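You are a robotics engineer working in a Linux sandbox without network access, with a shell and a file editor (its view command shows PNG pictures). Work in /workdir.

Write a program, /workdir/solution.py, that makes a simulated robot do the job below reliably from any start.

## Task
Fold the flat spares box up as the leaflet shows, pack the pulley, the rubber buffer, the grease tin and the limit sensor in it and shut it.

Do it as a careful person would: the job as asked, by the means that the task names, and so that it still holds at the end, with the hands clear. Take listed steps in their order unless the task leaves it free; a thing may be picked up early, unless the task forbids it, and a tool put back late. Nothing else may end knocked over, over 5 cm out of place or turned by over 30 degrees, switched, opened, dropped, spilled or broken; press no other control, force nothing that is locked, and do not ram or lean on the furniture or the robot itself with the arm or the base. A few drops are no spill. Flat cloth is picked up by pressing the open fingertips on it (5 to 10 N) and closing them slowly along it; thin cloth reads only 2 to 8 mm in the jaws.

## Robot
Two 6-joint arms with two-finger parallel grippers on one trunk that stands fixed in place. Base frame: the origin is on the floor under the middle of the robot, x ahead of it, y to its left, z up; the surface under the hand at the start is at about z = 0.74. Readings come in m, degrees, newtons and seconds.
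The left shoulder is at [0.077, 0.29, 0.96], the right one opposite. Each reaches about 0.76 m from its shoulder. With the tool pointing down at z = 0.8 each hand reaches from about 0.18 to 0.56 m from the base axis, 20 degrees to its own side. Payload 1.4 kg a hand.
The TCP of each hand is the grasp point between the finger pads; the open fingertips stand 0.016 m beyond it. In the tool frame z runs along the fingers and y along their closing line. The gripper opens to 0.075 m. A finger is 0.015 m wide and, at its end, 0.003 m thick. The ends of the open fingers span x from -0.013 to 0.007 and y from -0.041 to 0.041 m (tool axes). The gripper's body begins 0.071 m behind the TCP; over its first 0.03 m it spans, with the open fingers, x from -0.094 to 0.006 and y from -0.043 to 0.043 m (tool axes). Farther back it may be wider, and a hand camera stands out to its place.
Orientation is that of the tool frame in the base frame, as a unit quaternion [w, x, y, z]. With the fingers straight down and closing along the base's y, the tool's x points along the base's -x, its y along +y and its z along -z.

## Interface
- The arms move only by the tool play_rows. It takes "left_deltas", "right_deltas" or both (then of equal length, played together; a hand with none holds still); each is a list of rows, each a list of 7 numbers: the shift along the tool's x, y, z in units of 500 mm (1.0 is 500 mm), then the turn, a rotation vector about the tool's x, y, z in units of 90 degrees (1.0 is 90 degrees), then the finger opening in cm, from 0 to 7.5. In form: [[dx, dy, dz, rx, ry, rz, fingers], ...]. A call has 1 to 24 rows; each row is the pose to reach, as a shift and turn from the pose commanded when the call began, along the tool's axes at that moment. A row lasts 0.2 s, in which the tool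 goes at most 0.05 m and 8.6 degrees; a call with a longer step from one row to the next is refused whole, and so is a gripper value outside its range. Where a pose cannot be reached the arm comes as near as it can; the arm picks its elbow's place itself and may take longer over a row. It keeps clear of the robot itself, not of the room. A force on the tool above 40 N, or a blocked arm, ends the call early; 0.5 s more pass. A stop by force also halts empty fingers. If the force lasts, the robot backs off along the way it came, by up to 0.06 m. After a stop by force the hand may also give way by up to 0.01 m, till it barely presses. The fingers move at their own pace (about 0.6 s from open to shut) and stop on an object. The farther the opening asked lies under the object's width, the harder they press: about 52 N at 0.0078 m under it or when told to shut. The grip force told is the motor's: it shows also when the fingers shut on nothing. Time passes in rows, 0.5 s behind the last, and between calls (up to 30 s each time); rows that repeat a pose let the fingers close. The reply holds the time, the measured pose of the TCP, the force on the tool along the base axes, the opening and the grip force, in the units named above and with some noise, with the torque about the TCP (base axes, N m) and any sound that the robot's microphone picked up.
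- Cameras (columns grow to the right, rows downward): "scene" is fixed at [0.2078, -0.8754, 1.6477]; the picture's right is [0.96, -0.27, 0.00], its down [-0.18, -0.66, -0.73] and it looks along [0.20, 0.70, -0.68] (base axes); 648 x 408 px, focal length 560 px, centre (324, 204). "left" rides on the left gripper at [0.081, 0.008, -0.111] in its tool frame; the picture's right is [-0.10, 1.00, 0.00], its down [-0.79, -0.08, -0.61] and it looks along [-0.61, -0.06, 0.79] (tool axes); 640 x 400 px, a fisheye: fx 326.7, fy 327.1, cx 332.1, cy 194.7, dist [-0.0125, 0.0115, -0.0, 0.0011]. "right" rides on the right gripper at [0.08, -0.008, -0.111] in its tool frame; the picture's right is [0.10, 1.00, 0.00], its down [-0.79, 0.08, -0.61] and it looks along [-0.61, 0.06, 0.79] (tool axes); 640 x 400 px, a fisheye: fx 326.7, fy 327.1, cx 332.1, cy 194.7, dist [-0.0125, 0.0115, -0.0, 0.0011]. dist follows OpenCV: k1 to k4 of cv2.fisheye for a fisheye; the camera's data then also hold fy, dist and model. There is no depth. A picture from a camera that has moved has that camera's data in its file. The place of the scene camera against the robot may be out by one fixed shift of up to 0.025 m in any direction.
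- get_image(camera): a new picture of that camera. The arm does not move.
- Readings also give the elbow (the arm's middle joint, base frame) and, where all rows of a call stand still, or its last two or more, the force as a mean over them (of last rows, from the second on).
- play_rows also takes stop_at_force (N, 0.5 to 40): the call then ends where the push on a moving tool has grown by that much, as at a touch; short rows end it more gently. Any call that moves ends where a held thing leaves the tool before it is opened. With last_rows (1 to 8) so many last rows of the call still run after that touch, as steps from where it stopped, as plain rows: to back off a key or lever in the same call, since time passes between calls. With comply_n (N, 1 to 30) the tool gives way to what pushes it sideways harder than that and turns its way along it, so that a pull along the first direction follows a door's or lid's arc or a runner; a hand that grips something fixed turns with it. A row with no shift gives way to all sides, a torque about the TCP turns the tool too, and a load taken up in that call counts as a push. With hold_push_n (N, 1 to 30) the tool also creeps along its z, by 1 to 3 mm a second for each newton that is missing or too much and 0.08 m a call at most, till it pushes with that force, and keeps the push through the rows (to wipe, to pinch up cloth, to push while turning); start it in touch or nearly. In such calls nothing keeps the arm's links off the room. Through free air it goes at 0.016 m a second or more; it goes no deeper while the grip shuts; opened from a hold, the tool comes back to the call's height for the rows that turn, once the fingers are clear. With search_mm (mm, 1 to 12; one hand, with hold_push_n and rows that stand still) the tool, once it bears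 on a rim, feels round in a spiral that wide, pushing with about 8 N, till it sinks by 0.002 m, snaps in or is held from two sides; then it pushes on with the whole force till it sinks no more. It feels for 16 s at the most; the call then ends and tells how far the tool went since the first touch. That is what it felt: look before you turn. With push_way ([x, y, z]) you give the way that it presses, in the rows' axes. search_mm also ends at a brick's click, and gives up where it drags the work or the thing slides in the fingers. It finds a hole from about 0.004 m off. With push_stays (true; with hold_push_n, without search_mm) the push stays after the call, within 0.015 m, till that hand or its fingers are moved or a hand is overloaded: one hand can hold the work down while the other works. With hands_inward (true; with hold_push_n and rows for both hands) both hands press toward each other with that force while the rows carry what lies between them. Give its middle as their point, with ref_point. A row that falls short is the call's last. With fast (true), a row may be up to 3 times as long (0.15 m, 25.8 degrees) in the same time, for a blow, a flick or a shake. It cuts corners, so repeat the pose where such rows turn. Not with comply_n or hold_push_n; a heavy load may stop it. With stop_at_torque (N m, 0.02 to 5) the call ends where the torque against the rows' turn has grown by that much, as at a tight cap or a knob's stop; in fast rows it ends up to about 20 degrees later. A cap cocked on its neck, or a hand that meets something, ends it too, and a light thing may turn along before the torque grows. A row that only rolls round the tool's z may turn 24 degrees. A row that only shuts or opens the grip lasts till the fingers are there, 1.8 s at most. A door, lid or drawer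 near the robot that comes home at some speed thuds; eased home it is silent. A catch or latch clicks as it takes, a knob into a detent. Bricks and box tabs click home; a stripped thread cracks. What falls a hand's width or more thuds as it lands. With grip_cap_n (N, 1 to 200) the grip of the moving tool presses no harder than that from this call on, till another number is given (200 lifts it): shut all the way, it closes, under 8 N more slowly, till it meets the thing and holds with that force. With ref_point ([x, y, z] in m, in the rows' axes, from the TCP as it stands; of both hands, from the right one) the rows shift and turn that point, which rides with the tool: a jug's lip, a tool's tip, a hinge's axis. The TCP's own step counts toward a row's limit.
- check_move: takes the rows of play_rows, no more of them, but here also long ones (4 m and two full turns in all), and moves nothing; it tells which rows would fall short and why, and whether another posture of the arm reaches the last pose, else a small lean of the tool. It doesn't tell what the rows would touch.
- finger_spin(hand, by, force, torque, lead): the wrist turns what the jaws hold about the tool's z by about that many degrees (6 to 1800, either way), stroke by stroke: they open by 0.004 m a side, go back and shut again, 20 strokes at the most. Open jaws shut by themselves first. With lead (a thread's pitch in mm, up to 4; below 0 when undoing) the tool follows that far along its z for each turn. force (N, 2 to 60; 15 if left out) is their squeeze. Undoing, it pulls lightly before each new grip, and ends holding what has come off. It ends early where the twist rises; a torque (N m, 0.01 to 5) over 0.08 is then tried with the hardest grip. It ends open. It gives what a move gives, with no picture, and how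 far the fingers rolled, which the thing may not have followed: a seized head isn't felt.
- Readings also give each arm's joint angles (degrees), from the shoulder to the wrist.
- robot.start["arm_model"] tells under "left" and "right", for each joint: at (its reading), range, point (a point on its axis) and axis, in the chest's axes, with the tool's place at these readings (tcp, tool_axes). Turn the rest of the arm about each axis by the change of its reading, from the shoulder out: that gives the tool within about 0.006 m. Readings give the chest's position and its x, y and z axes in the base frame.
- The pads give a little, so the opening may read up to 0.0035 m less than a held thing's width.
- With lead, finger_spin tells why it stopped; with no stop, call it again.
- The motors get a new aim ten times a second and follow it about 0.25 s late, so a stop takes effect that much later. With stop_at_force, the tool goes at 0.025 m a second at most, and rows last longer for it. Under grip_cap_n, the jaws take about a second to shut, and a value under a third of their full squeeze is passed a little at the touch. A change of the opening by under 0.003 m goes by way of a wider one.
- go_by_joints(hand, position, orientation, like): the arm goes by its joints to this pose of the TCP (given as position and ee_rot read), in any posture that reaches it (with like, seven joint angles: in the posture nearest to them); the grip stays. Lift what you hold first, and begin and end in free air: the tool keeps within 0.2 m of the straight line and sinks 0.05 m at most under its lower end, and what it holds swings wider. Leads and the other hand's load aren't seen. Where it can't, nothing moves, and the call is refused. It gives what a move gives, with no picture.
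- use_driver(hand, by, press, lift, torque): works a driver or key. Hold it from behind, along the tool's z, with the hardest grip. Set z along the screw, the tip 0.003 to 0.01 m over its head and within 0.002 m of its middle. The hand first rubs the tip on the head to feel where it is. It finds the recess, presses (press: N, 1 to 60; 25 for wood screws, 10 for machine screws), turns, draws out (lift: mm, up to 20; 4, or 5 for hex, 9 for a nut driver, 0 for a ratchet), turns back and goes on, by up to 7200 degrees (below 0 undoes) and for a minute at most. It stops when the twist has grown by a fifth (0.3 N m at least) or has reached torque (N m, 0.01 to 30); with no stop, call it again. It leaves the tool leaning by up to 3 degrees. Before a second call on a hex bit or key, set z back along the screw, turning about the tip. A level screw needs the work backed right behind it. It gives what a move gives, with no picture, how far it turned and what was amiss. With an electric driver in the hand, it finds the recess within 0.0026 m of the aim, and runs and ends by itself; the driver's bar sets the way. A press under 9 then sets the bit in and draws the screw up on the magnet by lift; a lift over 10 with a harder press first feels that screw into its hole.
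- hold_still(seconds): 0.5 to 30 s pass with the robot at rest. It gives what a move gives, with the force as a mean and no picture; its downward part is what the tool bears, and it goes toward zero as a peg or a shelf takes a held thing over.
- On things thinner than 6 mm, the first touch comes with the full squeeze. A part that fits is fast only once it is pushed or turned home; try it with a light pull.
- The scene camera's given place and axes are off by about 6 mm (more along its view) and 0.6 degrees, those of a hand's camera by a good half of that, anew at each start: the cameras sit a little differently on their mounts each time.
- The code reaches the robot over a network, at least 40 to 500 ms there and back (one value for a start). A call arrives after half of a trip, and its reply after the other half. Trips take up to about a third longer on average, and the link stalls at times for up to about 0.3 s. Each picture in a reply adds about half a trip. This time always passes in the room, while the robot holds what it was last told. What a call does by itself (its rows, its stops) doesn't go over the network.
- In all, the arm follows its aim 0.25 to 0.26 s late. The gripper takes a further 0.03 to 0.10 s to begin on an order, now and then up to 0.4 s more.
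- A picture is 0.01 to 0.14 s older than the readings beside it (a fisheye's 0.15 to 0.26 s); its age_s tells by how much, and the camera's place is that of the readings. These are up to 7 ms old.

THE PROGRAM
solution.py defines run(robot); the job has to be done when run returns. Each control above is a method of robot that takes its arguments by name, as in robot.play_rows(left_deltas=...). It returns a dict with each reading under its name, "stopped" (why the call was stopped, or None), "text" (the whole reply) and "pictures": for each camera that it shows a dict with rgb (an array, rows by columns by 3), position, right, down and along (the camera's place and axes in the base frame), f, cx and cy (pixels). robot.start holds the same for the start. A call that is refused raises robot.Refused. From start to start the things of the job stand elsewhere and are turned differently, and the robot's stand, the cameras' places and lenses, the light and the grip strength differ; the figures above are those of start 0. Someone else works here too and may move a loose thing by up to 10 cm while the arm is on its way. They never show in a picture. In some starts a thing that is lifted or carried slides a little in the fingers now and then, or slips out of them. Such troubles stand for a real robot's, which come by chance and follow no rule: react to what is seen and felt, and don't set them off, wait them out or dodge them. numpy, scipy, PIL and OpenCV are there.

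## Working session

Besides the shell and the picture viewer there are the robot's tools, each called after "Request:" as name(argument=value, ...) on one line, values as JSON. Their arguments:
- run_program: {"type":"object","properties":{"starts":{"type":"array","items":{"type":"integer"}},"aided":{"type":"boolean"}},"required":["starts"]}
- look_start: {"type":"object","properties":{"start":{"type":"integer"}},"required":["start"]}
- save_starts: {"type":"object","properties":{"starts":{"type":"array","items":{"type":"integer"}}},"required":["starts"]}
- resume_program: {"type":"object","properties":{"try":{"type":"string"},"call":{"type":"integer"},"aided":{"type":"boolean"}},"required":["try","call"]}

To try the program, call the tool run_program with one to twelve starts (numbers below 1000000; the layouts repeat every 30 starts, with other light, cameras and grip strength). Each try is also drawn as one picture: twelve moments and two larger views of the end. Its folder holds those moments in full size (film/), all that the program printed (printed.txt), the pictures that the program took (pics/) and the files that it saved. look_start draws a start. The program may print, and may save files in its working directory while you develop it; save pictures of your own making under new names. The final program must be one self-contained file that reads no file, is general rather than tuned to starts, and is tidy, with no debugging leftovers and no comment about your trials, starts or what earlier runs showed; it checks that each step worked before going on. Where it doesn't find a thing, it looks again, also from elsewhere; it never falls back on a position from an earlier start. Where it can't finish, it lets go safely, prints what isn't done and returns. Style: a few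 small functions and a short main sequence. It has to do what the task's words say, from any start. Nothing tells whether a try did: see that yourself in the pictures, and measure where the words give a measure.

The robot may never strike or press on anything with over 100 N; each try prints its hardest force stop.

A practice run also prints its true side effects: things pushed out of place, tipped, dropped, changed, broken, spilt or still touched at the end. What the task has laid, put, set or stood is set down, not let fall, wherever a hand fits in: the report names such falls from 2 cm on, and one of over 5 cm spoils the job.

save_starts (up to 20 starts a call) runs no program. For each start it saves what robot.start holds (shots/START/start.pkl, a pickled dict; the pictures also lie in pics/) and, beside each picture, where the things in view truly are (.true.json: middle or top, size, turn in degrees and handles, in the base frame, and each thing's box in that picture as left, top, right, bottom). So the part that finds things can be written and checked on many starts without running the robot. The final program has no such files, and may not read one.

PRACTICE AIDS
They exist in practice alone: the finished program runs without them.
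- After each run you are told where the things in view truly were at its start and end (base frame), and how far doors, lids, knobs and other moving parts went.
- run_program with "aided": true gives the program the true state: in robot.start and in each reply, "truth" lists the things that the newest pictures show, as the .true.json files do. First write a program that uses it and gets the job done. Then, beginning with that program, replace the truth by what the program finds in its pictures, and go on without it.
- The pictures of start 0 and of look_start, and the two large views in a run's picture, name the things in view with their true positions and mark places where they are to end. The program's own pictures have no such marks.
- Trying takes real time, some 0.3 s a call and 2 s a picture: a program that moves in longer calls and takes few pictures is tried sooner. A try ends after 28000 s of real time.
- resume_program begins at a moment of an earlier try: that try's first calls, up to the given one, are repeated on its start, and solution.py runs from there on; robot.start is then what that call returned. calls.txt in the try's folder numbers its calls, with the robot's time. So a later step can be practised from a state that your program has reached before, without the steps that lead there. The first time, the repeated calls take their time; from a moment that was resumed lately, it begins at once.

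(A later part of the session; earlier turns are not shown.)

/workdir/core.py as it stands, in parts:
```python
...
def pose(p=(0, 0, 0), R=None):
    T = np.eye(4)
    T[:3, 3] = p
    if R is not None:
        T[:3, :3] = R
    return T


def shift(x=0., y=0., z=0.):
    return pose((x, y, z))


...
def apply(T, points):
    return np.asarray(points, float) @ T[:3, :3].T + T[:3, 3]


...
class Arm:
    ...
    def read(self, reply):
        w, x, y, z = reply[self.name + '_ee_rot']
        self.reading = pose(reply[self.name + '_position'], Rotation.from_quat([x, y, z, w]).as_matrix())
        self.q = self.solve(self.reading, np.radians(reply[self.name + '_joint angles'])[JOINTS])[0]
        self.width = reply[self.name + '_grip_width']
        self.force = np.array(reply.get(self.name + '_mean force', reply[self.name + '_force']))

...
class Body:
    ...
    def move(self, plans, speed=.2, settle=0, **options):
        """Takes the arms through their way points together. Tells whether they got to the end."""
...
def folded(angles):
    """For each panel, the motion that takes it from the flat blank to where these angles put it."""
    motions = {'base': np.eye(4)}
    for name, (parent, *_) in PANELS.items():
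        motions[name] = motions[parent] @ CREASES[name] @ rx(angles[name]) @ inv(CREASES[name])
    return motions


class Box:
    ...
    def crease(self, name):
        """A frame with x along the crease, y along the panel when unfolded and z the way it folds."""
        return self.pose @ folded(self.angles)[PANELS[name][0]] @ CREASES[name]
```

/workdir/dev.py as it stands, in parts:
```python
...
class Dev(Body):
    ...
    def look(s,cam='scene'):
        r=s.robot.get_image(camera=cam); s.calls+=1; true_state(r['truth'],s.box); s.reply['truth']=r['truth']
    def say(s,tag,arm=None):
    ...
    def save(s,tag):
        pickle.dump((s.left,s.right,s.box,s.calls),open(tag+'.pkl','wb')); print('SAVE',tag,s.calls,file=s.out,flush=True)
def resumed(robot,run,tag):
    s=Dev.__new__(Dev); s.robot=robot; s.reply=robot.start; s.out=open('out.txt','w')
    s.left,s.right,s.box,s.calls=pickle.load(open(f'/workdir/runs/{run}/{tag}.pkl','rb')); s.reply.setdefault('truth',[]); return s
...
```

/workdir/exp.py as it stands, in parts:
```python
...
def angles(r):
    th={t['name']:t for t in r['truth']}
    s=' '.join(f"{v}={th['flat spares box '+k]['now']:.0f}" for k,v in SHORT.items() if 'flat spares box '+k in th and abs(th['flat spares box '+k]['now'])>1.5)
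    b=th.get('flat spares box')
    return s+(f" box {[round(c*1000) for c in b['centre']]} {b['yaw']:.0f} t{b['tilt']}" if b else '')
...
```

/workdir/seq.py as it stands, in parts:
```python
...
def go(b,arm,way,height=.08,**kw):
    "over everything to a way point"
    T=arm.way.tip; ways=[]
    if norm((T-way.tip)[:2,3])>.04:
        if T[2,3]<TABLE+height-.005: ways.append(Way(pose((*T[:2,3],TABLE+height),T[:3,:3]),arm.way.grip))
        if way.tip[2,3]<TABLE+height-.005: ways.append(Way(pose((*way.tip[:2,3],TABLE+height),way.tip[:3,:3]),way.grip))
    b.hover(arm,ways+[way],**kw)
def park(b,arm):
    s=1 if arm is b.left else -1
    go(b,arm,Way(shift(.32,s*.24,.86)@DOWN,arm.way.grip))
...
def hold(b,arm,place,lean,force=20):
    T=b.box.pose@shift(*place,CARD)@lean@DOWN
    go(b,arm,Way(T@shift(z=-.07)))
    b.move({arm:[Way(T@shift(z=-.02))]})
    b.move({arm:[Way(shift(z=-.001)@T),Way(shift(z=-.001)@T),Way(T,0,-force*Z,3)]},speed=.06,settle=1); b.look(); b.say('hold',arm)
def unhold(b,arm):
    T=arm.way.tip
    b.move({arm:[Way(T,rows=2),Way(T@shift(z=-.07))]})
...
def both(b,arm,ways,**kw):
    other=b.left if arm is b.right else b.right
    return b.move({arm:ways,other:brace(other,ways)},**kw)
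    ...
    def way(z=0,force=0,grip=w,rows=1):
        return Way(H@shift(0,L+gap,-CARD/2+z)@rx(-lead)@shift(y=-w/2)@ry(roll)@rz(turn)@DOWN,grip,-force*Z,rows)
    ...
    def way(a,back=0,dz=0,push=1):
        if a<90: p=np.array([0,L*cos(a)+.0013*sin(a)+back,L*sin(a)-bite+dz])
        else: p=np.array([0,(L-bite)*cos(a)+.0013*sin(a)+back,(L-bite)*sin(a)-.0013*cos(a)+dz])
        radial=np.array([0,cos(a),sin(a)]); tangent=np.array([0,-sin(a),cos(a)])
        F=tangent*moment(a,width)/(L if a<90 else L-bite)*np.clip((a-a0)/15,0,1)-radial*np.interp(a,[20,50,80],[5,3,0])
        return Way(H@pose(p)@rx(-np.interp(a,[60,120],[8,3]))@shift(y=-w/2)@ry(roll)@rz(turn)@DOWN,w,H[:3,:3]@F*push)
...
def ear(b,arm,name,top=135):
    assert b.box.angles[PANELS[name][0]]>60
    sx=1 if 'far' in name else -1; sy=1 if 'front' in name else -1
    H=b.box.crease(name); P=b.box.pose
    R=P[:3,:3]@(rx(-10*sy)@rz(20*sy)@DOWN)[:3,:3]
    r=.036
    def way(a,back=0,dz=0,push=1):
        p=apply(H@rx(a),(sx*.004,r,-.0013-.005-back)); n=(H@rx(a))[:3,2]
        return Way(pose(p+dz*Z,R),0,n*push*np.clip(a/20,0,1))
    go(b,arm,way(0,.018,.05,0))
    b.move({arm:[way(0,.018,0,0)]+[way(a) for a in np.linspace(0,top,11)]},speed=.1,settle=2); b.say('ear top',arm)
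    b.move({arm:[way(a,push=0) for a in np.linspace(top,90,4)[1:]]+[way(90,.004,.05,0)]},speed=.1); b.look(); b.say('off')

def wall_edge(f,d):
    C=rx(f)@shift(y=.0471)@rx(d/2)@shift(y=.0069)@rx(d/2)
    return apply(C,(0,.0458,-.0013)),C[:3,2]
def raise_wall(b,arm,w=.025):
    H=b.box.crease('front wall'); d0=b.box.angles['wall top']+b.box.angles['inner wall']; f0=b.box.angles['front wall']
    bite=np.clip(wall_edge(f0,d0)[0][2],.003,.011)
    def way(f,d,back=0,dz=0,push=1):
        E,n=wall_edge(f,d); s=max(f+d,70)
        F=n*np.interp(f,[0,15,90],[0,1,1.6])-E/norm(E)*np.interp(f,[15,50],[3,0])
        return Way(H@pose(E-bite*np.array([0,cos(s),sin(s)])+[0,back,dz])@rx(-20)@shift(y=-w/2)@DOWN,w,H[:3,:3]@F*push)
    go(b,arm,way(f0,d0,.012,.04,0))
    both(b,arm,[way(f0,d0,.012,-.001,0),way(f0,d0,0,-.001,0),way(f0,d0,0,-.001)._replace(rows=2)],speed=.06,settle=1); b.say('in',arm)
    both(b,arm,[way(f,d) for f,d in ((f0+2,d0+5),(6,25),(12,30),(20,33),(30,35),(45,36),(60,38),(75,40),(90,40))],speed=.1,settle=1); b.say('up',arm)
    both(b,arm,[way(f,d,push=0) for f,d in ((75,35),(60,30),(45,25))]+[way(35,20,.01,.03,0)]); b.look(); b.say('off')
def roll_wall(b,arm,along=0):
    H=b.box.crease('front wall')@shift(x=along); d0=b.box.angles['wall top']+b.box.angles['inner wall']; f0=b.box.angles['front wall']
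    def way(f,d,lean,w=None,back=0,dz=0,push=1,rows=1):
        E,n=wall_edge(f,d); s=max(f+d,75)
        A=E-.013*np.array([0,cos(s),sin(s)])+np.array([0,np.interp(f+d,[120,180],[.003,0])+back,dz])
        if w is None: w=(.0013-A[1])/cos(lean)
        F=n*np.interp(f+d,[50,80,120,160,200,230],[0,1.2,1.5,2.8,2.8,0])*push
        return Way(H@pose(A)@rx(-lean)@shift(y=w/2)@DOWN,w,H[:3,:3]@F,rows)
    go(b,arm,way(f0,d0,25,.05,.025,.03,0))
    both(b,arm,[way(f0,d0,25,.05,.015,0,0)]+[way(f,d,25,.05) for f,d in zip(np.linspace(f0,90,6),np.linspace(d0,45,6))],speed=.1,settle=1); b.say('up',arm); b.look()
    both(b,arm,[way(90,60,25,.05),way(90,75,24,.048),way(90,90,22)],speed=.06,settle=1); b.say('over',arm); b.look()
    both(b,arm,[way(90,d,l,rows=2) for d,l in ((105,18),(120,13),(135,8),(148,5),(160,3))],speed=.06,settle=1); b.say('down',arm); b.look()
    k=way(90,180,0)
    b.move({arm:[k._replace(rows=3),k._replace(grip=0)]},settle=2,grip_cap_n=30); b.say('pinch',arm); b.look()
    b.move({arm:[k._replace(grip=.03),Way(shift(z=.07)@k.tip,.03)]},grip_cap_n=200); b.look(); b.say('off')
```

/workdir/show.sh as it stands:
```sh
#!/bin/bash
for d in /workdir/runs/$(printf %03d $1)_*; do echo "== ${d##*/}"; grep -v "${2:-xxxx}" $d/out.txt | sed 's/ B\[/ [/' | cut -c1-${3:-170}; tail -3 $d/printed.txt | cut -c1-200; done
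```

Request:
run_program(starts=[7,26], aided=true)

```text
start 7: the program ran to its end; ended at 248 s after 114 calls; force stops 3, the hardest at 52 N; side effects: none; picture: runs/024_start7/film.png
truly, at the start (base frame, m): flat spares box middle [0.352, 0.1, 0.741], turned 174.0 degrees; pulley middle [0.607, 0.163, 0.749], turned -166.0 degrees; flat spares box inside top [0.352, 0.099, 0.743], turned 174.0 degrees; rubber buffer middle [0.526, 0.173, 0.749], turned -25.0 degrees; grease tin middle [0.549, -0.06, 0.749], turned 99.0 degrees; limit sensor middle [0.546, -0.153, 0.748], turned -179.0 degrees; flat spares box front wall middle [0.362, 0.2, 0.741], turned to -0.0 degrees (shut 90.0, open 0.0); flat spares box wall top middle [0.365, 0.227, 0.741], turned to -0.0 degrees (shut 90.0, open 0.0); flat spares box inner wall middle [0.367, 0.253, 0.741], turned to 0.0 degrees (shut 90.0, open 0.0); flat spares box left front ear middle [0.457, 0.193, 0.741], turned to -0.0 degrees (shut 90.0, open 0.0); flat spares box right front ear middle [0.268, 0.212, 0.741], turned to -0.0 degrees (shut 90.0, open 0.0); flat spares box left side middle [0.446, 0.091, 0.741], turned to -0.0 degrees (shut 90.0, open 0.0); flat spares box right side middle [0.257, 0.11, 0.741], turned to -0.0 degrees (shut 90.0, open 0.0); white guide roller middle [0.375, 0.39, 0.746], turned -90.0 degrees; white guide roller middle [0.45, 0.39, 0.746], turned -90.0 degrees; flat spares box back wall middle [0.342, 0.0, 0.741], turned to -0.0 degrees (shut 90.0, open 0.0)
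truly, at the end (base frame, m): flat spares box middle [0.348, 0.037, 0.741], turned 180.0 degrees; pulley middle [0.607, 0.163, 0.749], turned -166.0 degrees; flat spares box inside top [0.348, 0.035, 0.743], turned 180.0 degrees; rubber buffer middle [0.526, 0.173, 0.749], turned -25.0 degrees; grease tin middle [0.549, -0.06, 0.749], turned 99.0 degrees; limit sensor middle [0.546, -0.153, 0.748], turned -179.0 degrees; flat spares box inner wall middle [0.349, 0.132, 0.812], turned to 19.8 degrees (shut 90.0, open 0.0); flat spares box lid flap middle [0.346, -0.249, 0.742], turned to 0.1 degrees (shut 90.0, open 0.0); flat spares box wall top middle [0.349, 0.137, 0.786], turned to 22.6 degrees (shut 90.0, open 0.0); flat spares box lid middle [0.347, -0.158, 0.742], turned to -0.0 degrees (shut 90.0, open 0.0); flat spares box front wall middle [0.349, 0.125, 0.762], turned to 60.5 degrees (shut 90.0, open 0.0); flat spares box right front ear middle [0.295, 0.113, 0.775], turned to 85.7 degrees (shut 90.0, open 0.0); flat spares box right lid wing middle [0.262, -0.161, 0.742], turned to 0.4 degrees (shut 90.0, open 0.0); flat spares box left front ear middle [0.403, 0.112, 0.775], turned to 85.7 degrees (shut 90.0, open 0.0); flat spares box left lid wing middle [0.432, -0.162, 0.742], turned to 0.3 degrees (shut 90.0, open 0.0); white guide roller middle [0.375, 0.39, 0.746], turned -90.0 degrees
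truly, parts that move: flat spares box front wall turns from 90 (shut) to 0 (open) degrees: -0 at the start, -0.2 to 105.2 on the way, 60.5 at the end; flat spares box wall top turns from 90 (shut) to 0 (open) degrees: -0 at the start, -0.7 to 45.4 on the way, 22.6 at the end; flat spares box inner wall turns from 90 (shut) to 0 (open) degrees: 0 at the start, 0 to 39.5 on the way, 19.8 at the end; flat spares box left front ear turns from 90 (shut) to 0 (open) degrees: -0 at the start, -9.1 to 147.7 on the way, 85.7 at the end; flat spares box right front ear turns from 90 (shut) to 0 (open) degrees: -0 at the start, -5.1 to 147.7 on the way, 85.7 at the end; flat spares box left side turns from 90 (shut) to 0 (open) degrees: -0 at the start, -0 to 139.2 on the way, 66.9 at the end; flat spares box right side turns from 90 (shut) to 0 (open) degrees: -0 at the start, -0 to 137.3 on the way, 66.8 at the end; flat spares box back wall turns from 90 (shut) to 0 (open) degrees: -0 at the start, -0.1 to 0.3 on the way, 0 at the end

start 26: the program ran to its end; ended at 223 s after 119 calls; force stops 2, the hardest at 44 N; side effects: none; picture: runs/024_start26/film.png
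truly, at the start (base frame, m): flat spares box middle [0.351, 0.028, 0.741], turned 170.0 degrees; pulley middle [0.55, 0.185, 0.749], turned 179.0 degrees; flat spares box inside top [0.351, 0.027, 0.743], turned 170.0 degrees; rubber buffer middle [0.567, -0.119, 0.749], turned -114.0 degrees; grease tin middle [0.558, 0.03, 0.749], turned -34.0 degrees; limit sensor middle [0.595, 0.126, 0.748], turned 98.0 degrees; flat spares box back wall middle [0.333, -0.07, 0.741], turned to -0.0 degrees (shut 90.0, open 0.0); flat spares box lid middle [0.316, -0.164, 0.741], turned to 0.0 degrees (shut 90.0, open 0.0); flat spares box right lid wing middle [0.232, -0.152, 0.741], turned to 0.0 degrees (shut 90.0, open 0.0); flat spares box right back ear middle [0.24, -0.053, 0.741], turned to 0.0 degrees (shut 90.0, open 0.0); flat spares box left lid wing middle [0.399, -0.182, 0.741], turned to 0.0 degrees (shut 90.0, open 0.0); flat spares box left back ear middle [0.427, -0.086, 0.741], turned to 0.0 degrees (shut 90.0, open 0.0); flat spares box inner wall middle [0.378, 0.18, 0.741], turned to 0.0 degrees (shut 90.0, open 0.0); flat spares box wall top middle [0.373, 0.154, 0.741], turned to -0.0 degrees (shut 90.0, open 0.0); flat spares box right front ear middle [0.276, 0.146, 0.741], turned to -0.0 degrees (shut 90.0, open 0.0); flat spares box lid flap middle [0.3, -0.253, 0.741], turned to 0.0 degrees (shut 90.0, open 0.0)
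truly, at the end (base frame, m): flat spares box middle [0.347, 0.029, 0.741], turned 174.0 degrees; pulley middle [0.55, 0.185, 0.749], turned 179.0 degrees; flat spares box inside top [0.346, 0.027, 0.743], turned 174.0 degrees; rubber buffer middle [0.567, -0.119, 0.749], turned -114.0 degrees; grease tin middle [0.558, 0.03, 0.749], turned -34.0 degrees; limit sensor middle [0.595, 0.126, 0.748], turned 98.0 degrees; flat spares box lid flap middle [0.318, -0.255, 0.742], turned to 0.0 degrees (shut 90.0, open 0.0); flat spares box inner wall middle [0.356, 0.122, 0.801], turned to 17.6 degrees (shut 90.0, open 0.0); flat spares box wall top middle [0.357, 0.137, 0.779], turned to 62.3 degrees (shut 90.0, open 0.0); flat spares box lid middle [0.327, -0.165, 0.742], turned to -0.0 degrees (shut 90.0, open 0.0); flat spares box right front ear middle [0.298, 0.11, 0.776], turned to 85.4 degrees (shut 90.0, open 0.0); flat spares box front wall middle [0.356, 0.122, 0.759], turned to 46.3 degrees (shut 90.0, open 0.0); flat spares box left lid wing middle [0.411, -0.177, 0.742], turned to 0.1 degrees (shut 90.0, open 0.0); flat spares box right lid wing middle [0.242, -0.16, 0.742], turned to 0.2 degrees (shut 90.0, open 0.0); flat spares box left front ear middle [0.411, 0.099, 0.776], turned to 85.4 degrees (shut 90.0, open 0.0); white guide roller middle [0.375, 0.39, 0.746], turned -90.0 degrees
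truly, parts that move: flat spares box back wall turns from 90 (shut) to 0 (open) degrees: -0 at the start, -0.1 to 0.4 on the way, 0 at the end; flat spares box lid turns from 90 (shut) to 0 (open) degrees: 0 at the start, -0.4 to 0.1 on the way, -0 at the end; flat spares box right lid wing turns from 90 (shut) to 0 (open) degrees: 0 at the start, 0 to 0.2 on the way, 0.2 at the end; flat spares box right back ear turns from 90 (shut) to 0 (open) degrees: 0 at the start, -10.6 to 134.2 on the way, 69.2 at the end; flat spares box left lid wing turns from 90 (shut) to 0 (open) degrees: 0 at the start, 0 to 0.2 on the way, 0.1 at the end; flat spares box left back ear turns from 90 (shut) to 0 (open) degrees: 0 at the start, -5.2 to 139 on the way, 71.6 at the end; flat spares box inner wall turns from 90 (shut) to 0 (open) degrees: 0 at the start, 0 to 36 on the way, 17.6 at the end; flat spares box wall top turns from 90 (shut) to 0 (open) degrees: -0 at the start, -0.9 to 114.9 on the way, 62.3 at the end
```

```bash
cd /workdir; ./show.sh 24 "dragged\| 90 \| top \[.*w5\|hold"
```

```text
== 024_start26
27 pry inner wall lead 4.4 w-L=-1.7 y=-1.8 tilt=3.0 Fz=11 then w-L=-4.6  top=8 inner=36 [345.6 27.8] -5.8 
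   ! 35 the right forearm leant on something, up to 4 N
38 pry far side lead 4.4 w-L=-2.0 y=-2.3 tilt=3.3 Fz=17 then w-L=-2.8  FS=30 inner=12 [345.7 27.8] -5.8 
   ! 45 the right forearm leant on something, up to 6 N
46 off  FS=72 inner=12 [346.4 28.0] -5.7 
50 pry near side lead 4.4 w-L=-3.1 y=-0.1 tilt=2.8 Fz=17 then w-L=-21.4  FS=72 inner=12 [346.2 28.0] -5.6 
56 pry near side lead 4.3 w-L=-2.5 y=-0.2 tilt=2.8 Fz=19 then w-L=-17.9  FS=72 NS=5 inner=12 [346.1 28.0] -5.5 
62 pry near side lead 4.3 w-L=-2.5 y=-0.1 tilt=2.8 Fz=17 then w-L=-4.6  FS=72 NS=34 inner=12 [346.0 28.3] -5.4 
70 off  FS=72 NS=72 inner=12 [346.4 28.7] -5.6 
SAVE sides 70
77 ear top [50.9 -52.6 31.2] w0.0 F[-6.0 -5.7 2.4] FS=72 NS=72 FBE=139 inner=12 [346.4 28.6] -5.5 
79 off  FS=67 NS=72 FBE=72 inner=12 [346.4 28.6] -5.5 
81 ear top [-52.6 -52.0 30.7] w0.0 F[-2.7 -4.0 2.3] FS=67 NS=65 FBE=72 NBE=134 inner=12 [346.4 28.6] -5.6 
83 off  FS=67 NS=64 FBE=72 NBE=69 inner=12 [346.4 28.6] -5.6 
91 ear top [58.9 50.0 39.5] w0.0 F[-7.5 4.1 1.3] FS=65 NS=64 FFE=137 FBE=72 NBE=69 inner=12 [346.4 28.6] -5.5 
93 off  FS=64 NS=64 FFE=71 FBE=72 NBE=69 inner=12 [346.4 28.6] -5.5 
95 ear top [-59.2 52.6 40.1] w0.0 F[-3.8 3.5 2.3] FS=64 NS=61 FFE=71 NFE=133 FBE=72 NBE=69 inner=12 [346.3 28.7] -5.6 
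97 off  FS=64 NS=61 FFE=71 NFE=69 FBE=72 NBE=69 inner=12 [346.3 28.7] -5.6 
SAVE ears 97
99 in [-1.0 159.8 6.7] w25.2 F[-4.3 2.8 3.1] FS=64 NS=61 FFE=71 NFE=69 FBE=72 NBE=69 inner=12 [346.3 28.7] -5.6 
100 up [-3.2 39.1 89.4] w25.2 F[-6.4 5.3 0.9] FS=64 NS=61 FFE=97 NFE=98 FBE=72 NBE=69 front=91 top=9 inner=26 [346.5 28.7] -5.6 
102 off  FS=64 NS=61 FFE=71 NFE=69 FBE=72 NBE=69 front=44 inner=15 [346.4 28.7] -5.6 
SAVE raised 102
104 up [-4.2 77.8 68.4] w50.5 F[-5.4 3.9 2.3] FS=64 NS=62 FFE=102 NFE=103 FBE=72 NBE=69 front=96 top=6 inner=21 [346.3 28.7] -5.6 
106 over [-4.3 57.8 51.1] w42.3 F[-4.4 4.7 8.5] FS=66 NS=66 FFE=126 NFE=126 FBE=72 NBE=69 front=102 top=22 inner=36 [346.5 28.6] -5.7 
   ! 108 stopped in row 10 (left hand): the force on the tool passed its limit at 44 N (the readings are from after the stop); the commanded pose is now the measured one
108 down [-5.2 49.4 50.2] w20.9 F[4.1 -0.4 14.1] FS=70 NS=70 FFE=144 NFE=143 FBE=72 NBE=69 front=104 top=39 inner=28 [346.5 28.7] -5.5 
   ! 110 stopped in row 4 (left hand): the force on the tool passed its limit at 40 N (the readings are from after the stop); the commanded pose is now the measured one
110 pinch [-6.4 52.4 28.3] w6.1 F[1.6 -2.1 -2.5] FS=63 NS=64 FFE=151 NFE=151 FBE=72 NBE=69 front=65 top=115 inner=27 [346.4 28.7] -5.7 
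113 off  FS=62 NS=62 FFE=86 NFE=86 FBE=72 NBE=69 front=46 top=62 inner=18 [346.5 29.0] -5.5 
SAVE wall 113
119 end  FFE=85 NFE=85 front=46 top=62 inner=18 [346.4 29.1] -5.7 
== 024_start7
18 pry inner wall lead 4.4 w-L=1.9 y=0.0 tilt=3.0 Fz=7 then w-L=-39.8   [348.2 36.5] -0.4 
24 pry inner wall lead 5.1 w-L=-2.5 y=-0.6 tilt=3.0 Fz=9 then w-L=-5.7  top=6 inner=36 [348.2 36.5] -0.4 
   ! 32 left hand out of reach, approached as far as the arm can: row 14 (row 14: the arm would meet the other arm; short by 0.023 m and 0.0 degrees)
37 pry far side lead 4.4 w-L=-1.8 y=-2.5 tilt=2.9 Fz=14 then w-L=-2.5  FS=30 inner=13 [348.2 36.5] -0.4 
   ! 44 left hand out of reach, approached as far as the arm can: row 5 (row 5: the arm would meet the other arm; short by 0.005 m and 0.0 degrees)
45 off  FS=74 inner=13 [348.2 36.5] -0.4 
   ! 46 left hand out of reach, approached as far as the arm can: row 1 (row 1: the arm would meet the other arm; short by 0.006 m and 0.0 degrees)
51 pry near side lead 4.4 w-L=-4.1 y=-0.5 tilt=3.0 Fz=12 then w-L=-4.2  FS=73 NS=28 inner=13 [348.2 36.5] -0.4 
57 pry near side lead 4.1 w-L=-1.2 y=-0.7 tilt=2.7 Fz=12 then w-L=-4.0  FS=73 NS=35 inner=13 [348.1 36.5] -0.4 
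65 off  FS=73 NS=72 inner=13 [348.4 36.6] -0.6 
SAVE sides 65
72 ear top [50.2 -51.5 30.8] w0.0 F[-6.7 -5.9 2.1] FS=74 NS=72 FBE=140 inner=13 [348.4 36.6] -0.5 
74 off  FS=69 NS=72 FBE=74 inner=13 [348.4 36.6] -0.5 
76 ear top [-51.4 -50.8 32.0] w0.0 F[-4.4 -4.7 1.6] FS=69 NS=65 FBE=74 NBE=133 inner=13 [348.3 36.6] -0.4 
78 off  FS=69 NS=65 FBE=74 NBE=70 inner=13 [348.3 36.6] -0.4 
86 ear top [56.0 50.6 38.2] w0.0 F[-7.3 4.5 1.6] FS=68 NS=65 FFE=136 FBE=74 NBE=70 inner=13 [348.5 36.6] -0.6 
88 off  FS=67 NS=65 FFE=71 FBE=74 NBE=70 inner=13 [348.5 36.6] -0.5 
90 ear top [-59.4 51.5 40.6] w0.0 F[-2.8 3.3 2.4] FS=67 NS=61 FFE=71 NFE=134 FBE=74 NBE=70 inner=13 [348.6 36.6] -0.5 
92 off  FS=67 NS=61 FFE=71 NFE=70 FBE=74 NBE=70 inner=13 [348.6 36.6] -0.5 
SAVE ears 92
94 in [-1.5 160.4 6.3] w24.9 F[-5.9 4.2 1.9] FS=67 NS=61 FFE=71 NFE=70 FBE=74 NBE=70 inner=13 [348.5 36.7] -0.5 
95 up [-2.3 38.7 89.0] w24.8 F[-5.4 4.6 1.9] FS=67 NS=62 FFE=96 NFE=97 FBE=74 NBE=70 front=90 top=9 inner=27 [348.4 36.8] -0.5 
97 off  FS=67 NS=62 FFE=71 NFE=70 FBE=74 NBE=70 front=44 inner=16 [348.4 36.8] -0.5 
SAVE raised 97
99 up [-4.2 77.2 69.2] w50.4 F[-5.2 3.8 2.4] FS=66 NS=62 FFE=101 NFE=102 FBE=74 NBE=70 front=95 top=6 inner=23 [348.3 36.8] -0.5 
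101 over [-4.2 57.1 50.2] w42.1 F[-5.1 4.7 9.0] FS=67 NS=68 FFE=124 NFE=124 FBE=74 NBE=70 front=101 top=21 inner=40 [348.5 36.8] -0.5 
   ! 103 stopped in row 10 (left hand): the force on the tool passed its limit at 45 N (the readings are from after the stop); the commanded pose is now the measured one
103 down [-4.3 45.8 49.8] w27.9 F[3.2 -0.5 11.3] FS=68 NS=68 FFE=144 NFE=144 FBE=74 NBE=70 front=104 top=44 inner=20 [348.5 36.7] -0.6 
   ! 105 stopped in row 4 (left hand): the force on the tool passed its limit at 52 N (the readings are from after the stop); the commanded pose is now the measured one
105 pinch [-5.5 47.1 48.4] w15.9 F[4.7 0.3 15.3] FS=68 NS=68 FFE=148 NFE=148 FBE=74 NBE=70 front=105 top=45 inner=20 [348.4 36.7] -0.5 
   ! 107 stopped in row 4 (left hand): the force on the tool passed its limit at 41 N (the readings are from after the stop); the commanded pose is now the measured one
108 off  FS=68 NS=68 FFE=147 NFE=147 FBE=74 NBE=70 front=105 top=45 inner=20 [348.4 36.7] -0.5 
SAVE wall 108
114 end  FFE=86 NFE=86 front=60 top=23 inner=20 [348.3 36.8] -0.5 
```

```bash
cd /workdir; python3 - <<'E'
s=open('seq.py').read()
s=s.replace("""((f0+2,d0+5),(6,25),(12,30),(20,33),(30,35),(45,36),(60,38),(75,40),(90,40))],speed=.1,settle=1); b.say('up',arm)
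    both(b,arm,[way(f,d,push=0) for f,d in ((75,35),(60,30),(45,25))]+[way(35,20,.01,.03,0)])""","""((f0+1,d0+8),(3,32),(5,45),(7,60),(10,75),(15,90))],speed=.1,settle=1); b.say('curl',arm)
    both(b,arm,[way(f,d) for f,d in ((25,100),(40,102),(55,104))],speed=.1,settle=1); b.say('up',arm)
    both(b,arm,[way(f,d) for f,d in ((65,108),(75,115),(80,125))],speed=.1,settle=1); b.say('over',arm)
    both(b,arm,[way(f,d,push=0) for f,d in ((65,100),(55,80),(45,60))]+[way(35,45,.01,.03,0)])""")
s=s.replace("F=n*np.interp(f,[0,15,90],[0,1,1.6])-E/norm(E)*np.interp(f,[15,50],[3,0])","F=n*np.interp(d-d0,[0,25],[0,2.4])-np.array([0,cos(f+d),sin(f+d)])*np.interp(f+d,[40,100,130],[4,2,0])")
s=s.replace("@rx(-20)@shift(y=-w/2)@DOWN,w,H","@rx(-np.interp(f+d,[60,150],[20,8]))@shift(y=-w/2)@DOWN,w,H")
i=s.index("    go(b,arm,way(f0,d0,25,.05,.025,.03,0))"); j=s.index("    k=way(90,180,0)")
s=s[:i]+'''    go(b,arm,way(f0,d0,28,.06,.02,.03,0))
    both(b,arm,[way(f0,d0,28,.06,.012,.004,0)]+[way(f,d,28,.06) for f,d in zip(np.linspace(f0,65,4),np.linspace(d0,100,4))],speed=.08,settle=1); b.say('up',arm)
    both(b,arm,[way(75,108,20,.052),way(85,118,14,.043,rows=2)],speed=.06,settle=1); b.say('over',arm)
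    both(b,arm,[way(90,d,l,rows=2) for d,l in ((128,10),(138,8),(148,5),(160,3))],speed=.06,settle=1); b.say('down',arm)
'''+s[j:]
s=s.replace("""    H=b.box.crease(name); P=b.box.pose
""","""    P=b.box.pose; side=PANELS[name][0]; a0=b.box.angles[side]
""").replace("""        p=apply(H@rx(a),(sx*.004,r""","""        H=P@folded({**b.box.angles,side:np.interp(a,[30,110],[a0,88])})[side]@CREASES[name]
        p=apply(H@rx(a),(sx*.002,r""")
open('seq.py','w').write(s)
E
cat > solution.py <<'E'
import sys; sys.path.insert(0,'/workdir')
from seq import *
@guarded
def run(robot):
    b=resumed(robot,'024_start26','sides'); b.look()
    unhold(b,b.right); hold(b,b.left,(0,.055),rx(-18),14)
    ear(b,b.right,'far back ear',128)
    ear(b,b.right,'near back ear',130)
    unhold(b,b.left); go(b,b.left,Way(b.box.pose@shift(.09,.12,.09)@rx(-10)@DOWN)); hold(b,b.right,(0,-.03),rx(15),18)
    ear(b,b.left,'far front ear',130)
    ear(b,b.left,'near front ear',130)
    b.save('ears')
    raise_wall(b,b.left)
    b.save('raised')
    roll_wall(b,b.left)
    b.save('wall')
    park(b,b.left); unhold(b,b.right); park(b,b.right); b.look(); b.say('end')
E
```

```text
(no output)
```

Request:
resume_program(try="024_start26", call=70, aided=true)

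```text
start 26: the program ran to its end; ended at 225 s after 49 calls; force stops 3, the hardest at 48 N; side effects: none; picture: runs/025_start26/film.png
truly, at the start (base frame, m): flat spares box middle [0.351, 0.028, 0.741], turned 170.0 degrees; pulley middle [0.55, 0.185, 0.749], turned 179.0 degrees; flat spares box inside top [0.351, 0.027, 0.743], turned 170.0 degrees; rubber buffer middle [0.567, -0.119, 0.749], turned -114.0 degrees; grease tin middle [0.558, 0.03, 0.749], turned -34.0 degrees; limit sensor middle [0.595, 0.126, 0.748], turned 98.0 degrees; flat spares box back wall middle [0.333, -0.07, 0.741], turned to -0.0 degrees (shut 90.0, open 0.0); flat spares box lid middle [0.316, -0.164, 0.741], turned to 0.0 degrees (shut 90.0, open 0.0); flat spares box right lid wing middle [0.232, -0.152, 0.741], turned to 0.0 degrees (shut 90.0, open 0.0); flat spares box right back ear middle [0.24, -0.053, 0.741], turned to 0.0 degrees (shut 90.0, open 0.0); flat spares box left lid wing middle [0.399, -0.182, 0.741], turned to 0.0 degrees (shut 90.0, open 0.0); flat spares box left back ear middle [0.427, -0.086, 0.741], turned to 0.0 degrees (shut 90.0, open 0.0); flat spares box inner wall middle [0.378, 0.18, 0.741], turned to 0.0 degrees (shut 90.0, open 0.0); flat spares box wall top middle [0.373, 0.154, 0.741], turned to -0.0 degrees (shut 90.0, open 0.0); flat spares box right front ear middle [0.276, 0.146, 0.741], turned to -0.0 degrees (shut 90.0, open 0.0); flat spares box lid flap middle [0.3, -0.253, 0.741], turned to 0.0 degrees (shut 90.0, open 0.0)
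truly, at the end (base frame, m): flat spares box middle [0.346, 0.028, 0.741], turned 174.0 degrees; pulley middle [0.55, 0.185, 0.749], turned 179.0 degrees; flat spares box inside top [0.346, 0.027, 0.743], turned 174.0 degrees; rubber buffer middle [0.567, -0.119, 0.749], turned -114.0 degrees; grease tin middle [0.558, 0.03, 0.749], turned -34.0 degrees; limit sensor middle [0.595, 0.126, 0.748], turned 98.0 degrees; flat spares box inner wall middle [0.356, 0.129, 0.809], turned to 20.8 degrees (shut 90.0, open 0.0); flat spares box lid flap middle [0.318, -0.256, 0.741], turned to 0.0 degrees (shut 90.0, open 0.0); flat spares box wall top middle [0.356, 0.132, 0.783], turned to 24.3 degrees (shut 90.0, open 0.0); flat spares box lid middle [0.327, -0.166, 0.742], turned to -0.1 degrees (shut 90.0, open 0.0); flat spares box right front ear middle [0.303, 0.113, 0.772], turned to 75.7 degrees (shut 90.0, open 0.0); flat spares box front wall middle [0.355, 0.118, 0.761], turned to 54.2 degrees (shut 90.0, open 0.0); flat spares box left lid wing middle [0.411, -0.177, 0.742], turned to 0.1 degrees (shut 90.0, open 0.0); flat spares box right lid wing middle [0.242, -0.161, 0.742], turned to 0.2 degrees (shut 90.0, open 0.0); flat spares box left front ear middle [0.406, 0.103, 0.773], turned to 75.2 degrees (shut 90.0, open 0.0); white guide roller middle [0.375, 0.39, 0.746], turned -90.0 degrees
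truly, parts that move: flat spares box back wall turns from 90 (shut) to 0 (open) degrees: -0 at the start, -0.1 to 0.4 on the way, 0.1 at the end; flat spares box lid turns from 90 (shut) to 0 (open) degrees: 0 at the start, -0.4 to 0.1 on the way, -0.1 at the end; flat spares box right lid wing turns from 90 (shut) to 0 (open) degrees: 0 at the start, 0 to 0.2 on the way, 0.2 at the end; flat spares box right back ear turns from 90 (shut) to 0 (open) degrees: 0 at the start, -10.6 to 128.3 on the way, 66.2 at the end; flat spares box left lid wing turns from 90 (shut) to 0 (open) degrees: 0 at the start, 0 to 0.2 on the way, 0.1 at the end; flat spares box left back ear turns from 90 (shut) to 0 (open) degrees: 0 at the start, -5.2 to 124.2 on the way, 63.7 at the end; flat spares box inner wall turns from 90 (shut) to 0 (open) degrees: 0 at the start, 0 to 42.2 on the way, 20.8 at the end; flat spares box wall top turns from 90 (shut) to 0 (open) degrees: -0 at the start, -0.9 to 46.9 on the way, 24.3 at the end
```

```bash
cd /workdir; ./show.sh 25 "dragged\|hold"
```

```text
== 025_start26
78 ear top [41.1 -55.7 26.6] w0.0 F[-6.5 -5.4 2.4] FS=75 NS=72 FBE=124 inner=12 [346.4 28.6] -5.6 
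80 off  FS=67 NS=72 FBE=64 inner=12 [346.4 28.6] -5.6 
82 ear top [-43.9 -53.5 25.4] w0.0 F[-4.4 -4.9 2.3] FS=67 NS=70 FBE=64 NBE=128 inner=12 [346.4 28.7] -5.6 
84 off  FS=67 NS=68 FBE=64 NBE=66 inner=12 [346.4 28.7] -5.6 
92 ear top [42.6 53.6 30.8] w0.0 F[-7.1 4.2 1.6] FS=72 NS=68 FFE=122 FBE=64 NBE=66 inner=12 [346.4 28.7] -5.6 
94 off  FS=66 NS=68 FFE=62 FBE=64 NBE=66 inner=12 [346.4 28.7] -5.7 
96 ear top [-44.5 54.6 29.5] w0.0 F[-4.0 3.3 2.5] FS=66 NS=71 FFE=62 NFE=126 FBE=64 NBE=66 inner=12 [346.4 28.7] -5.7 
98 off  FS=66 NS=68 FFE=62 NFE=65 FBE=64 NBE=66 inner=12 [346.4 28.7] -5.7 
SAVE ears 98
100 in [-1.1 159.5 5.9] w25.2 F[-2.6 3.9 3.7] FS=66 NS=68 FFE=62 NFE=65 FBE=64 NBE=66 inner=12 [346.4 28.7] -5.7 
101 curl [-0.4 109.6 57.0] w25.5 F[7.4 2.9 -0.4] FS=66 NS=68 FFE=62 NFE=65 FBE=64 NBE=66 front=25 top=26 inner=41 [346.4 28.7] -5.7 
102 up [-0.8 57.6 63.9] w25.2 F[-4.2 6.0 4.0] FS=66 NS=68 FFE=86 NFE=85 FBE=64 NBE=66 front=62 top=47 inner=42 [346.4 28.7] -5.7 
103 over [0.3 27.0 50.0] w24.6 F[-0.7 0.1 22.8] FS=81 NS=82 FFE=139 NFE=135 FBE=64 NBE=66 front=95 top=46 inner=41 [346.5 28.7] -5.6 
105 off  FS=72 NS=73 FFE=72 NFE=72 FBE=64 NBE=66 front=47 top=23 inner=20 [346.4 28.7] -5.6 
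SAVE raised 105
107 up [-4.6 87.3 50.1] w60.0 F[0.0 1.4 6.9] FS=68 NS=68 FFE=92 NFE=92 FBE=64 NBE=66 front=77 top=39 inner=34 [346.4 28.8] -5.7 
108 over [-4.7 59.8 46.4] w42.6 F[1.6 5.4 19.3] FS=76 NS=76 FFE=124 NFE=124 FBE=64 NBE=66 front=97 top=40 inner=35 [346.4 28.6] -5.7 
   ! 109 stopped in row 8 (left hand): the force on the tool passed its limit at 43 N (the readings are from after the stop); the commanded pose is now the measured one
109 down [-6.1 58.2 49.4] w29.6 F[-1.6 5.3 13.3] FS=77 NS=77 FFE=127 NFE=129 FBE=64 NBE=66 front=97 top=42 inner=37 [346.4 28.6] -5.6 
   ! 110 stopped in row 4 (left hand): the force on the tool passed its limit at 47 N (the readings are from after the stop); the commanded pose is now the measured one
110 pinch [-6.3 60.0 49.5] w30.4 F[0.2 4.1 16.8] FS=78 NS=77 FFE=128 NFE=130 FBE=64 NBE=66 front=96 top=46 inner=32 [346.4 28.5] -5.7 
   ! 112 stopped in row 3 (left hand): the force on the tool passed its limit at 48 N (the readings are from after the stop); the commanded pose is now the measured one
113 off  FS=78 NS=78 FFE=129 NFE=130 FBE=64 NBE=66 front=96 top=46 inner=33 [346.2 28.1] -5.7 
SAVE wall 113
119 end  FFE=75 NFE=76 front=54 top=24 inner=21 [346.1 28.1] -5.6 
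```

```bash
cd /workdir; python3 - <<'E'
s=open('seq.py').read()
i=s.index("    both(b,arm,[way(f,d) for f,d in ((25,100),(40,102),(55,104))]"); j=s.index("def roll_wall")
s=s[:i]+'''    both(b,arm,[way(f,d) for f,d in ((25,100),(40,102),(55,100))],speed=.1,settle=1); b.say('up',arm)
    both(b,arm,[way(f,d,push=0) for f,d in ((50,80),(40,60),(30,45))]+[way(25,40,.01,.03,0)]); b.look(); b.say('off')
def pinch_side(b,arm,name,y=-.05):
    sx=1 if 'far' in name else -1
    def way(out,z,w,press=0): return Way(b.box.pose@shift(sx*(.0715+out),y,z)@ry(-2*sx)@rx(22)@rz(90)@DOWN,w,-press*Z)
    go(b,arm,way(.006,.075,.045),height=.075)
    b.move({arm:[way(.006,.022,.045)]},speed=.1,settle=1)
    b.move({arm:[way(0,.022,0)._replace(rows=3)]},settle=2,grip_cap_n=25); b.say('side',arm)
    return [way(.003,.022,.04)._replace(rows=2),way(.003,.075,.04)]
def roll_wall(b,arm,along=0):
    H=b.box.crease('front wall')@shift(x=along); d0=b.box.angles['wall top']+b.box.angles['inner wall']; f0=b.box.angles['front wall']
    def way(f,d,lean,w=None,back=0,dz=0,push=1,rows=1):
        E,n=wall_edge(f,d); s=max(f+d,75)
        A=E-.011*np.array([0,cos(s),sin(s)])+np.array([0,np.interp(f+d,[120,180],[.003,0])+back,dz])
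        if w is None: w=(.0013-A[1])/cos(lean)
        F=n*np.interp(f+d,[50,80,120,160,200,230],[0,1.2,1.5,2.8,2.8,0])*push
        return Way(H@pose(A)@rx(-lean)@shift(y=w/2)@DOWN,w,H[:3,:3]@F,rows)
    go(b,arm,way(f0,d0,25,.06,.025,.03,0))
    both(b,arm,[way(f0,d0,25,.06,.015,0,0)]+[way(f,d,25,.055) for f,d in zip(np.linspace(f0,78,5),np.linspace(d0,65,5))],speed=.08,settle=1); b.say('up',arm)
    both(b,arm,[way(82,78,24,.05,push=1.4),way(86,88,22,.045,push=2,rows=2)],speed=.06,settle=1); b.say('over',arm)
    unhold(b,b.right); b.say('free',arm)
    off=pinch_side(b,b.right,'far side'); b.move({b.right:off},grip_cap_n=200); b.say('released',arm)
    off=pinch_side(b,b.right,'near side'); b.save('held')
    b.move({arm:[way(90,d,l,rows=2) for d,l in ((95,21),(105,18),(120,13))]},speed=.06,settle=1); b.say('120',arm)
    b.move({arm:[way(90,d,l,rows=2) for d,l in ((135,8),(148,5),(160,3))]},speed=.06,settle=1); b.say('down',arm)
    k=way(90,180,0)
    b.move({arm:[k._replace(rows=3),k._replace(grip=0)]},settle=2,grip_cap_n=30); b.say('pinch',arm); b.look()
    b.move({b.right:off},grip_cap_n=200)
    b.move({arm:[k._replace(grip=.03),Way(shift(z=.07)@k.tip,.03)]},grip_cap_n=200); b.look(); b.say('off')
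'''
open('seq.py','w').write(s)
E
cat > solution.py <<'E'
import sys; sys.path.insert(0,'/workdir')
from seq import *
@guarded
def run(robot):
    b=resumed(robot,'024_start26','ears'); b.look()
    raise_wall(b,b.left)
    b.save('raised')
    roll_wall(b,b.left)
    b.save('wall')
    park(b,b.left); park(b,b.right); b.look(); b.say('end')
E
```

```text
(no output)
```

Request:
resume_program(try="024_start26", call=97, aided=true)

```text
start 26: the program ran to its end; ended at 241 s after 29 calls; force stops 0; side effects: none; picture: runs/026_start26/film.png
truly, at the start (base frame, m): flat spares box middle [0.351, 0.028, 0.741], turned 170.0 degrees; pulley middle [0.55, 0.185, 0.749], turned 179.0 degrees; flat spares box inside top [0.351, 0.027, 0.743], turned 170.0 degrees; rubber buffer middle [0.567, -0.119, 0.749], turned -114.0 degrees; grease tin middle [0.558, 0.03, 0.749], turned -34.0 degrees; limit sensor middle [0.595, 0.126, 0.748], turned 98.0 degrees; flat spares box back wall middle [0.333, -0.07, 0.741], turned to -0.0 degrees (shut 90.0, open 0.0); flat spares box lid middle [0.316, -0.164, 0.741], turned to 0.0 degrees (shut 90.0, open 0.0); flat spares box right lid wing middle [0.232, -0.152, 0.741], turned to 0.0 degrees (shut 90.0, open 0.0); flat spares box right back ear middle [0.24, -0.053, 0.741], turned to 0.0 degrees (shut 90.0, open 0.0); flat spares box left lid wing middle [0.399, -0.182, 0.741], turned to 0.0 degrees (shut 90.0, open 0.0); flat spares box left back ear middle [0.427, -0.086, 0.741], turned to 0.0 degrees (shut 90.0, open 0.0); flat spares box inner wall middle [0.378, 0.18, 0.741], turned to 0.0 degrees (shut 90.0, open 0.0); flat spares box wall top middle [0.373, 0.154, 0.741], turned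 to -0.0 degrees (shut 90.0, open 0.0); flat spares box right front ear middle [0.276, 0.146, 0.741], turned to -0.0 degrees (shut 90.0, open 0.0); flat spares box lid flap middle [0.3, -0.253, 0.741], turned to 0.0 degrees (shut 90.0, open 0.0)
truly, at the end (base frame, m): flat spares box middle [0.331, 0.154, 0.741], turned -179.0 degrees; pulley middle [0.55, 0.185, 0.749], turned 179.0 degrees; flat spares box inside top [0.331, 0.152, 0.743], turned -179.0 degrees; rubber buffer middle [0.567, -0.119, 0.749], turned -114.0 degrees; grease tin middle [0.558, 0.03, 0.749], turned -34.0 degrees; limit sensor middle [0.595, 0.126, 0.748], turned 98.0 degrees; flat spares box inner wall middle [0.329, 0.239, 0.8], turned to 33.4 degrees (shut 90.0, open 0.0); flat spares box wall top middle [0.329, 0.258, 0.782], turned to 54.2 degrees (shut 90.0, open 0.0); flat spares box right front ear middle [0.278, 0.234, 0.772], turned to 74.7 degrees (shut 90.0, open 0.0); flat spares box front wall middle [0.329, 0.245, 0.76], turned to 52.6 degrees (shut 90.0, open 0.0); flat spares box left front ear middle [0.381, 0.236, 0.773], turned to 74.3 degrees (shut 90.0, open 0.0); flat spares box right side middle [0.252, 0.152, 0.764], turned to 72.6 degrees (shut 90.0, open 0.0); flat spares box left side middle [0.41, 0.156, 0.764], turned to 72.0 degrees (shut 90.0, open 0.0); flat spares box lid flap middle [0.337, -0.131, 0.742], turned to 0.2 degrees (shut 90.0, open 0.0); white guide roller middle [0.375, 0.39, 0.746], turned -90.0 degrees; flat spares box left back ear middle [0.388, 0.074, 0.772], turned to 71.2 degrees (shut 90.0, open 0.0)
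truly, parts that move: flat spares box back wall turns from 90 (shut) to 0 (open) degrees: -0 at the start, -0 to 2 on the way, 0.1 at the end; flat spares box lid turns from 90 (shut) to 0 (open) degrees: 0 at the start, -0.4 to 0 on the way, -0.2 at the end; flat spares box right lid wing turns from 90 (shut) to 0 (open) degrees: 0 at the start, 0 to 0.2 on the way, 0.2 at the end; flat spares box right back ear turns from 90 (shut) to 0 (open) degrees: 0 at the start, -0.4 to 134.2 on the way, 53.7 at the end; flat spares box left lid wing turns from 90 (shut) to 0 (open) degrees: 0 at the start, 0 to 0.2 on the way, 0.2 at the end; flat spares box left back ear turns from 90 (shut) to 0 (open) degrees: 0 at the start, -0.8 to 139 on the way, 71.2 at the end; flat spares box inner wall turns from 90 (shut) to 0 (open) degrees: 0 at the start, 0 to 63 on the way, 33.4 at the end; flat spares box wall top turns from 90 (shut) to 0 (open) degrees: -0 at the start, -0.8 to 96.8 on the way, 54.2 at the end
```

```bash
cd /workdir; ./show.sh 26 "dragged\|hold" | sed 's/FBE=.. NBE=.. //'
```

```text
== 026_start26
100 in [-1.4 159.2 5.7] w25.2 F[-5.2 3.4 2.5] FS=64 NS=61 FFE=71 NFE=69 inner=12 [346.3 28.7] -5.6 
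101 curl [-0.2 109.3 55.9] w25.5 F[-1.3 5.8 -0.9] FS=64 NS=61 FFE=71 NFE=69 front=23 top=28 inner=41 [346.4 28.7] -5.7 
102 up [-0.5 57.7 65.6] w25.2 F[-5.3 5.8 3.0] FS=64 NS=61 FFE=86 NFE=89 front=63 top=45 inner=40 [346.4 28.7] -5.7 
104 off  FS=64 NS=61 FFE=71 NFE=69 front=29 top=20 inner=19 [346.3 28.7] -5.6 
SAVE raised 104
106 up [-3.2 84.5 64.0] w54.5 F[-5.3 3.8 2.1] FS=64 NS=62 FFE=88 NFE=90 front=78 top=32 inner=28 [346.5 28.7] -5.6 
107 over [-3.1 59.4 52.3] w44.9 F[-3.8 1.7 6.9] FS=70 NS=68 FFE=116 NFE=118 front=94 top=35 inner=34 [346.4 28.8] -5.6 
108 free [-3.1 59.4 52.1] w44.9 F[-4.1 0.7 6.1] FS=70 NS=68 FFE=117 NFE=118 front=94 top=35 inner=34 [346.4 28.8] -5.6 
111 side [74.9 -50.2 20.7] w9.9 F[6.0 2.7 -2.8] FS=80 NS=69 FFE=103 NFE=118 front=92 top=38 inner=34 [346.1 28.8] -5.9 
112 released [-2.8 62.1 50.7] w44.9 F[-3.7 1.9 5.2] FS=87 NS=70 FFE=90 NFE=117 front=90 top=40 inner=35 [347.7 27.7] -5.1 
115 side [-76.4 -47.5 23.2] w12.8 F[-4.7 -4.2 1.8] FS=87 NS=78 FFE=90 NFE=102 front=90 top=40 inner=36 [348.3 28.0] -4.7 
SAVE held 115
116 120 [-2.5 59.4 32.8] w39.1 F[-6.6 3.5 4.4] FS=87 NS=91 FFE=94 NFE=90 front=90 top=69 inner=42 [346.9 27.6] -6.0 
   ! 117 stopped in row 7 (left hand): the held thing left the tool; the commanded pose is now the measured one
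117 down [-2.3 67.3 22.1] w21.7 F[0.9 -0.2 -0.3] FS=90 NS=91 FFE=90 NFE=90 front=89 top=97 inner=56 [346.9 27.5] -6.0 
118 pinch [-2.8 68.8 20.9] w17.4 F[-3.1 4.8 11.1] FS=90 NS=91 FFE=90 NFE=90 front=89 top=96 inner=63 [346.9 27.2] -6.0 
122 off  FS=89 NS=89 FFE=89 NFE=89 front=87 top=86 inner=53 back=2 [350.2 37.4] -6.2 t12
SAVE wall 122
126 end  FS=72 NS=73 FFE=74 NFE=75 FBE=71 front=53 top=54 inner=33 [330.9 154.3] 1.2 
```

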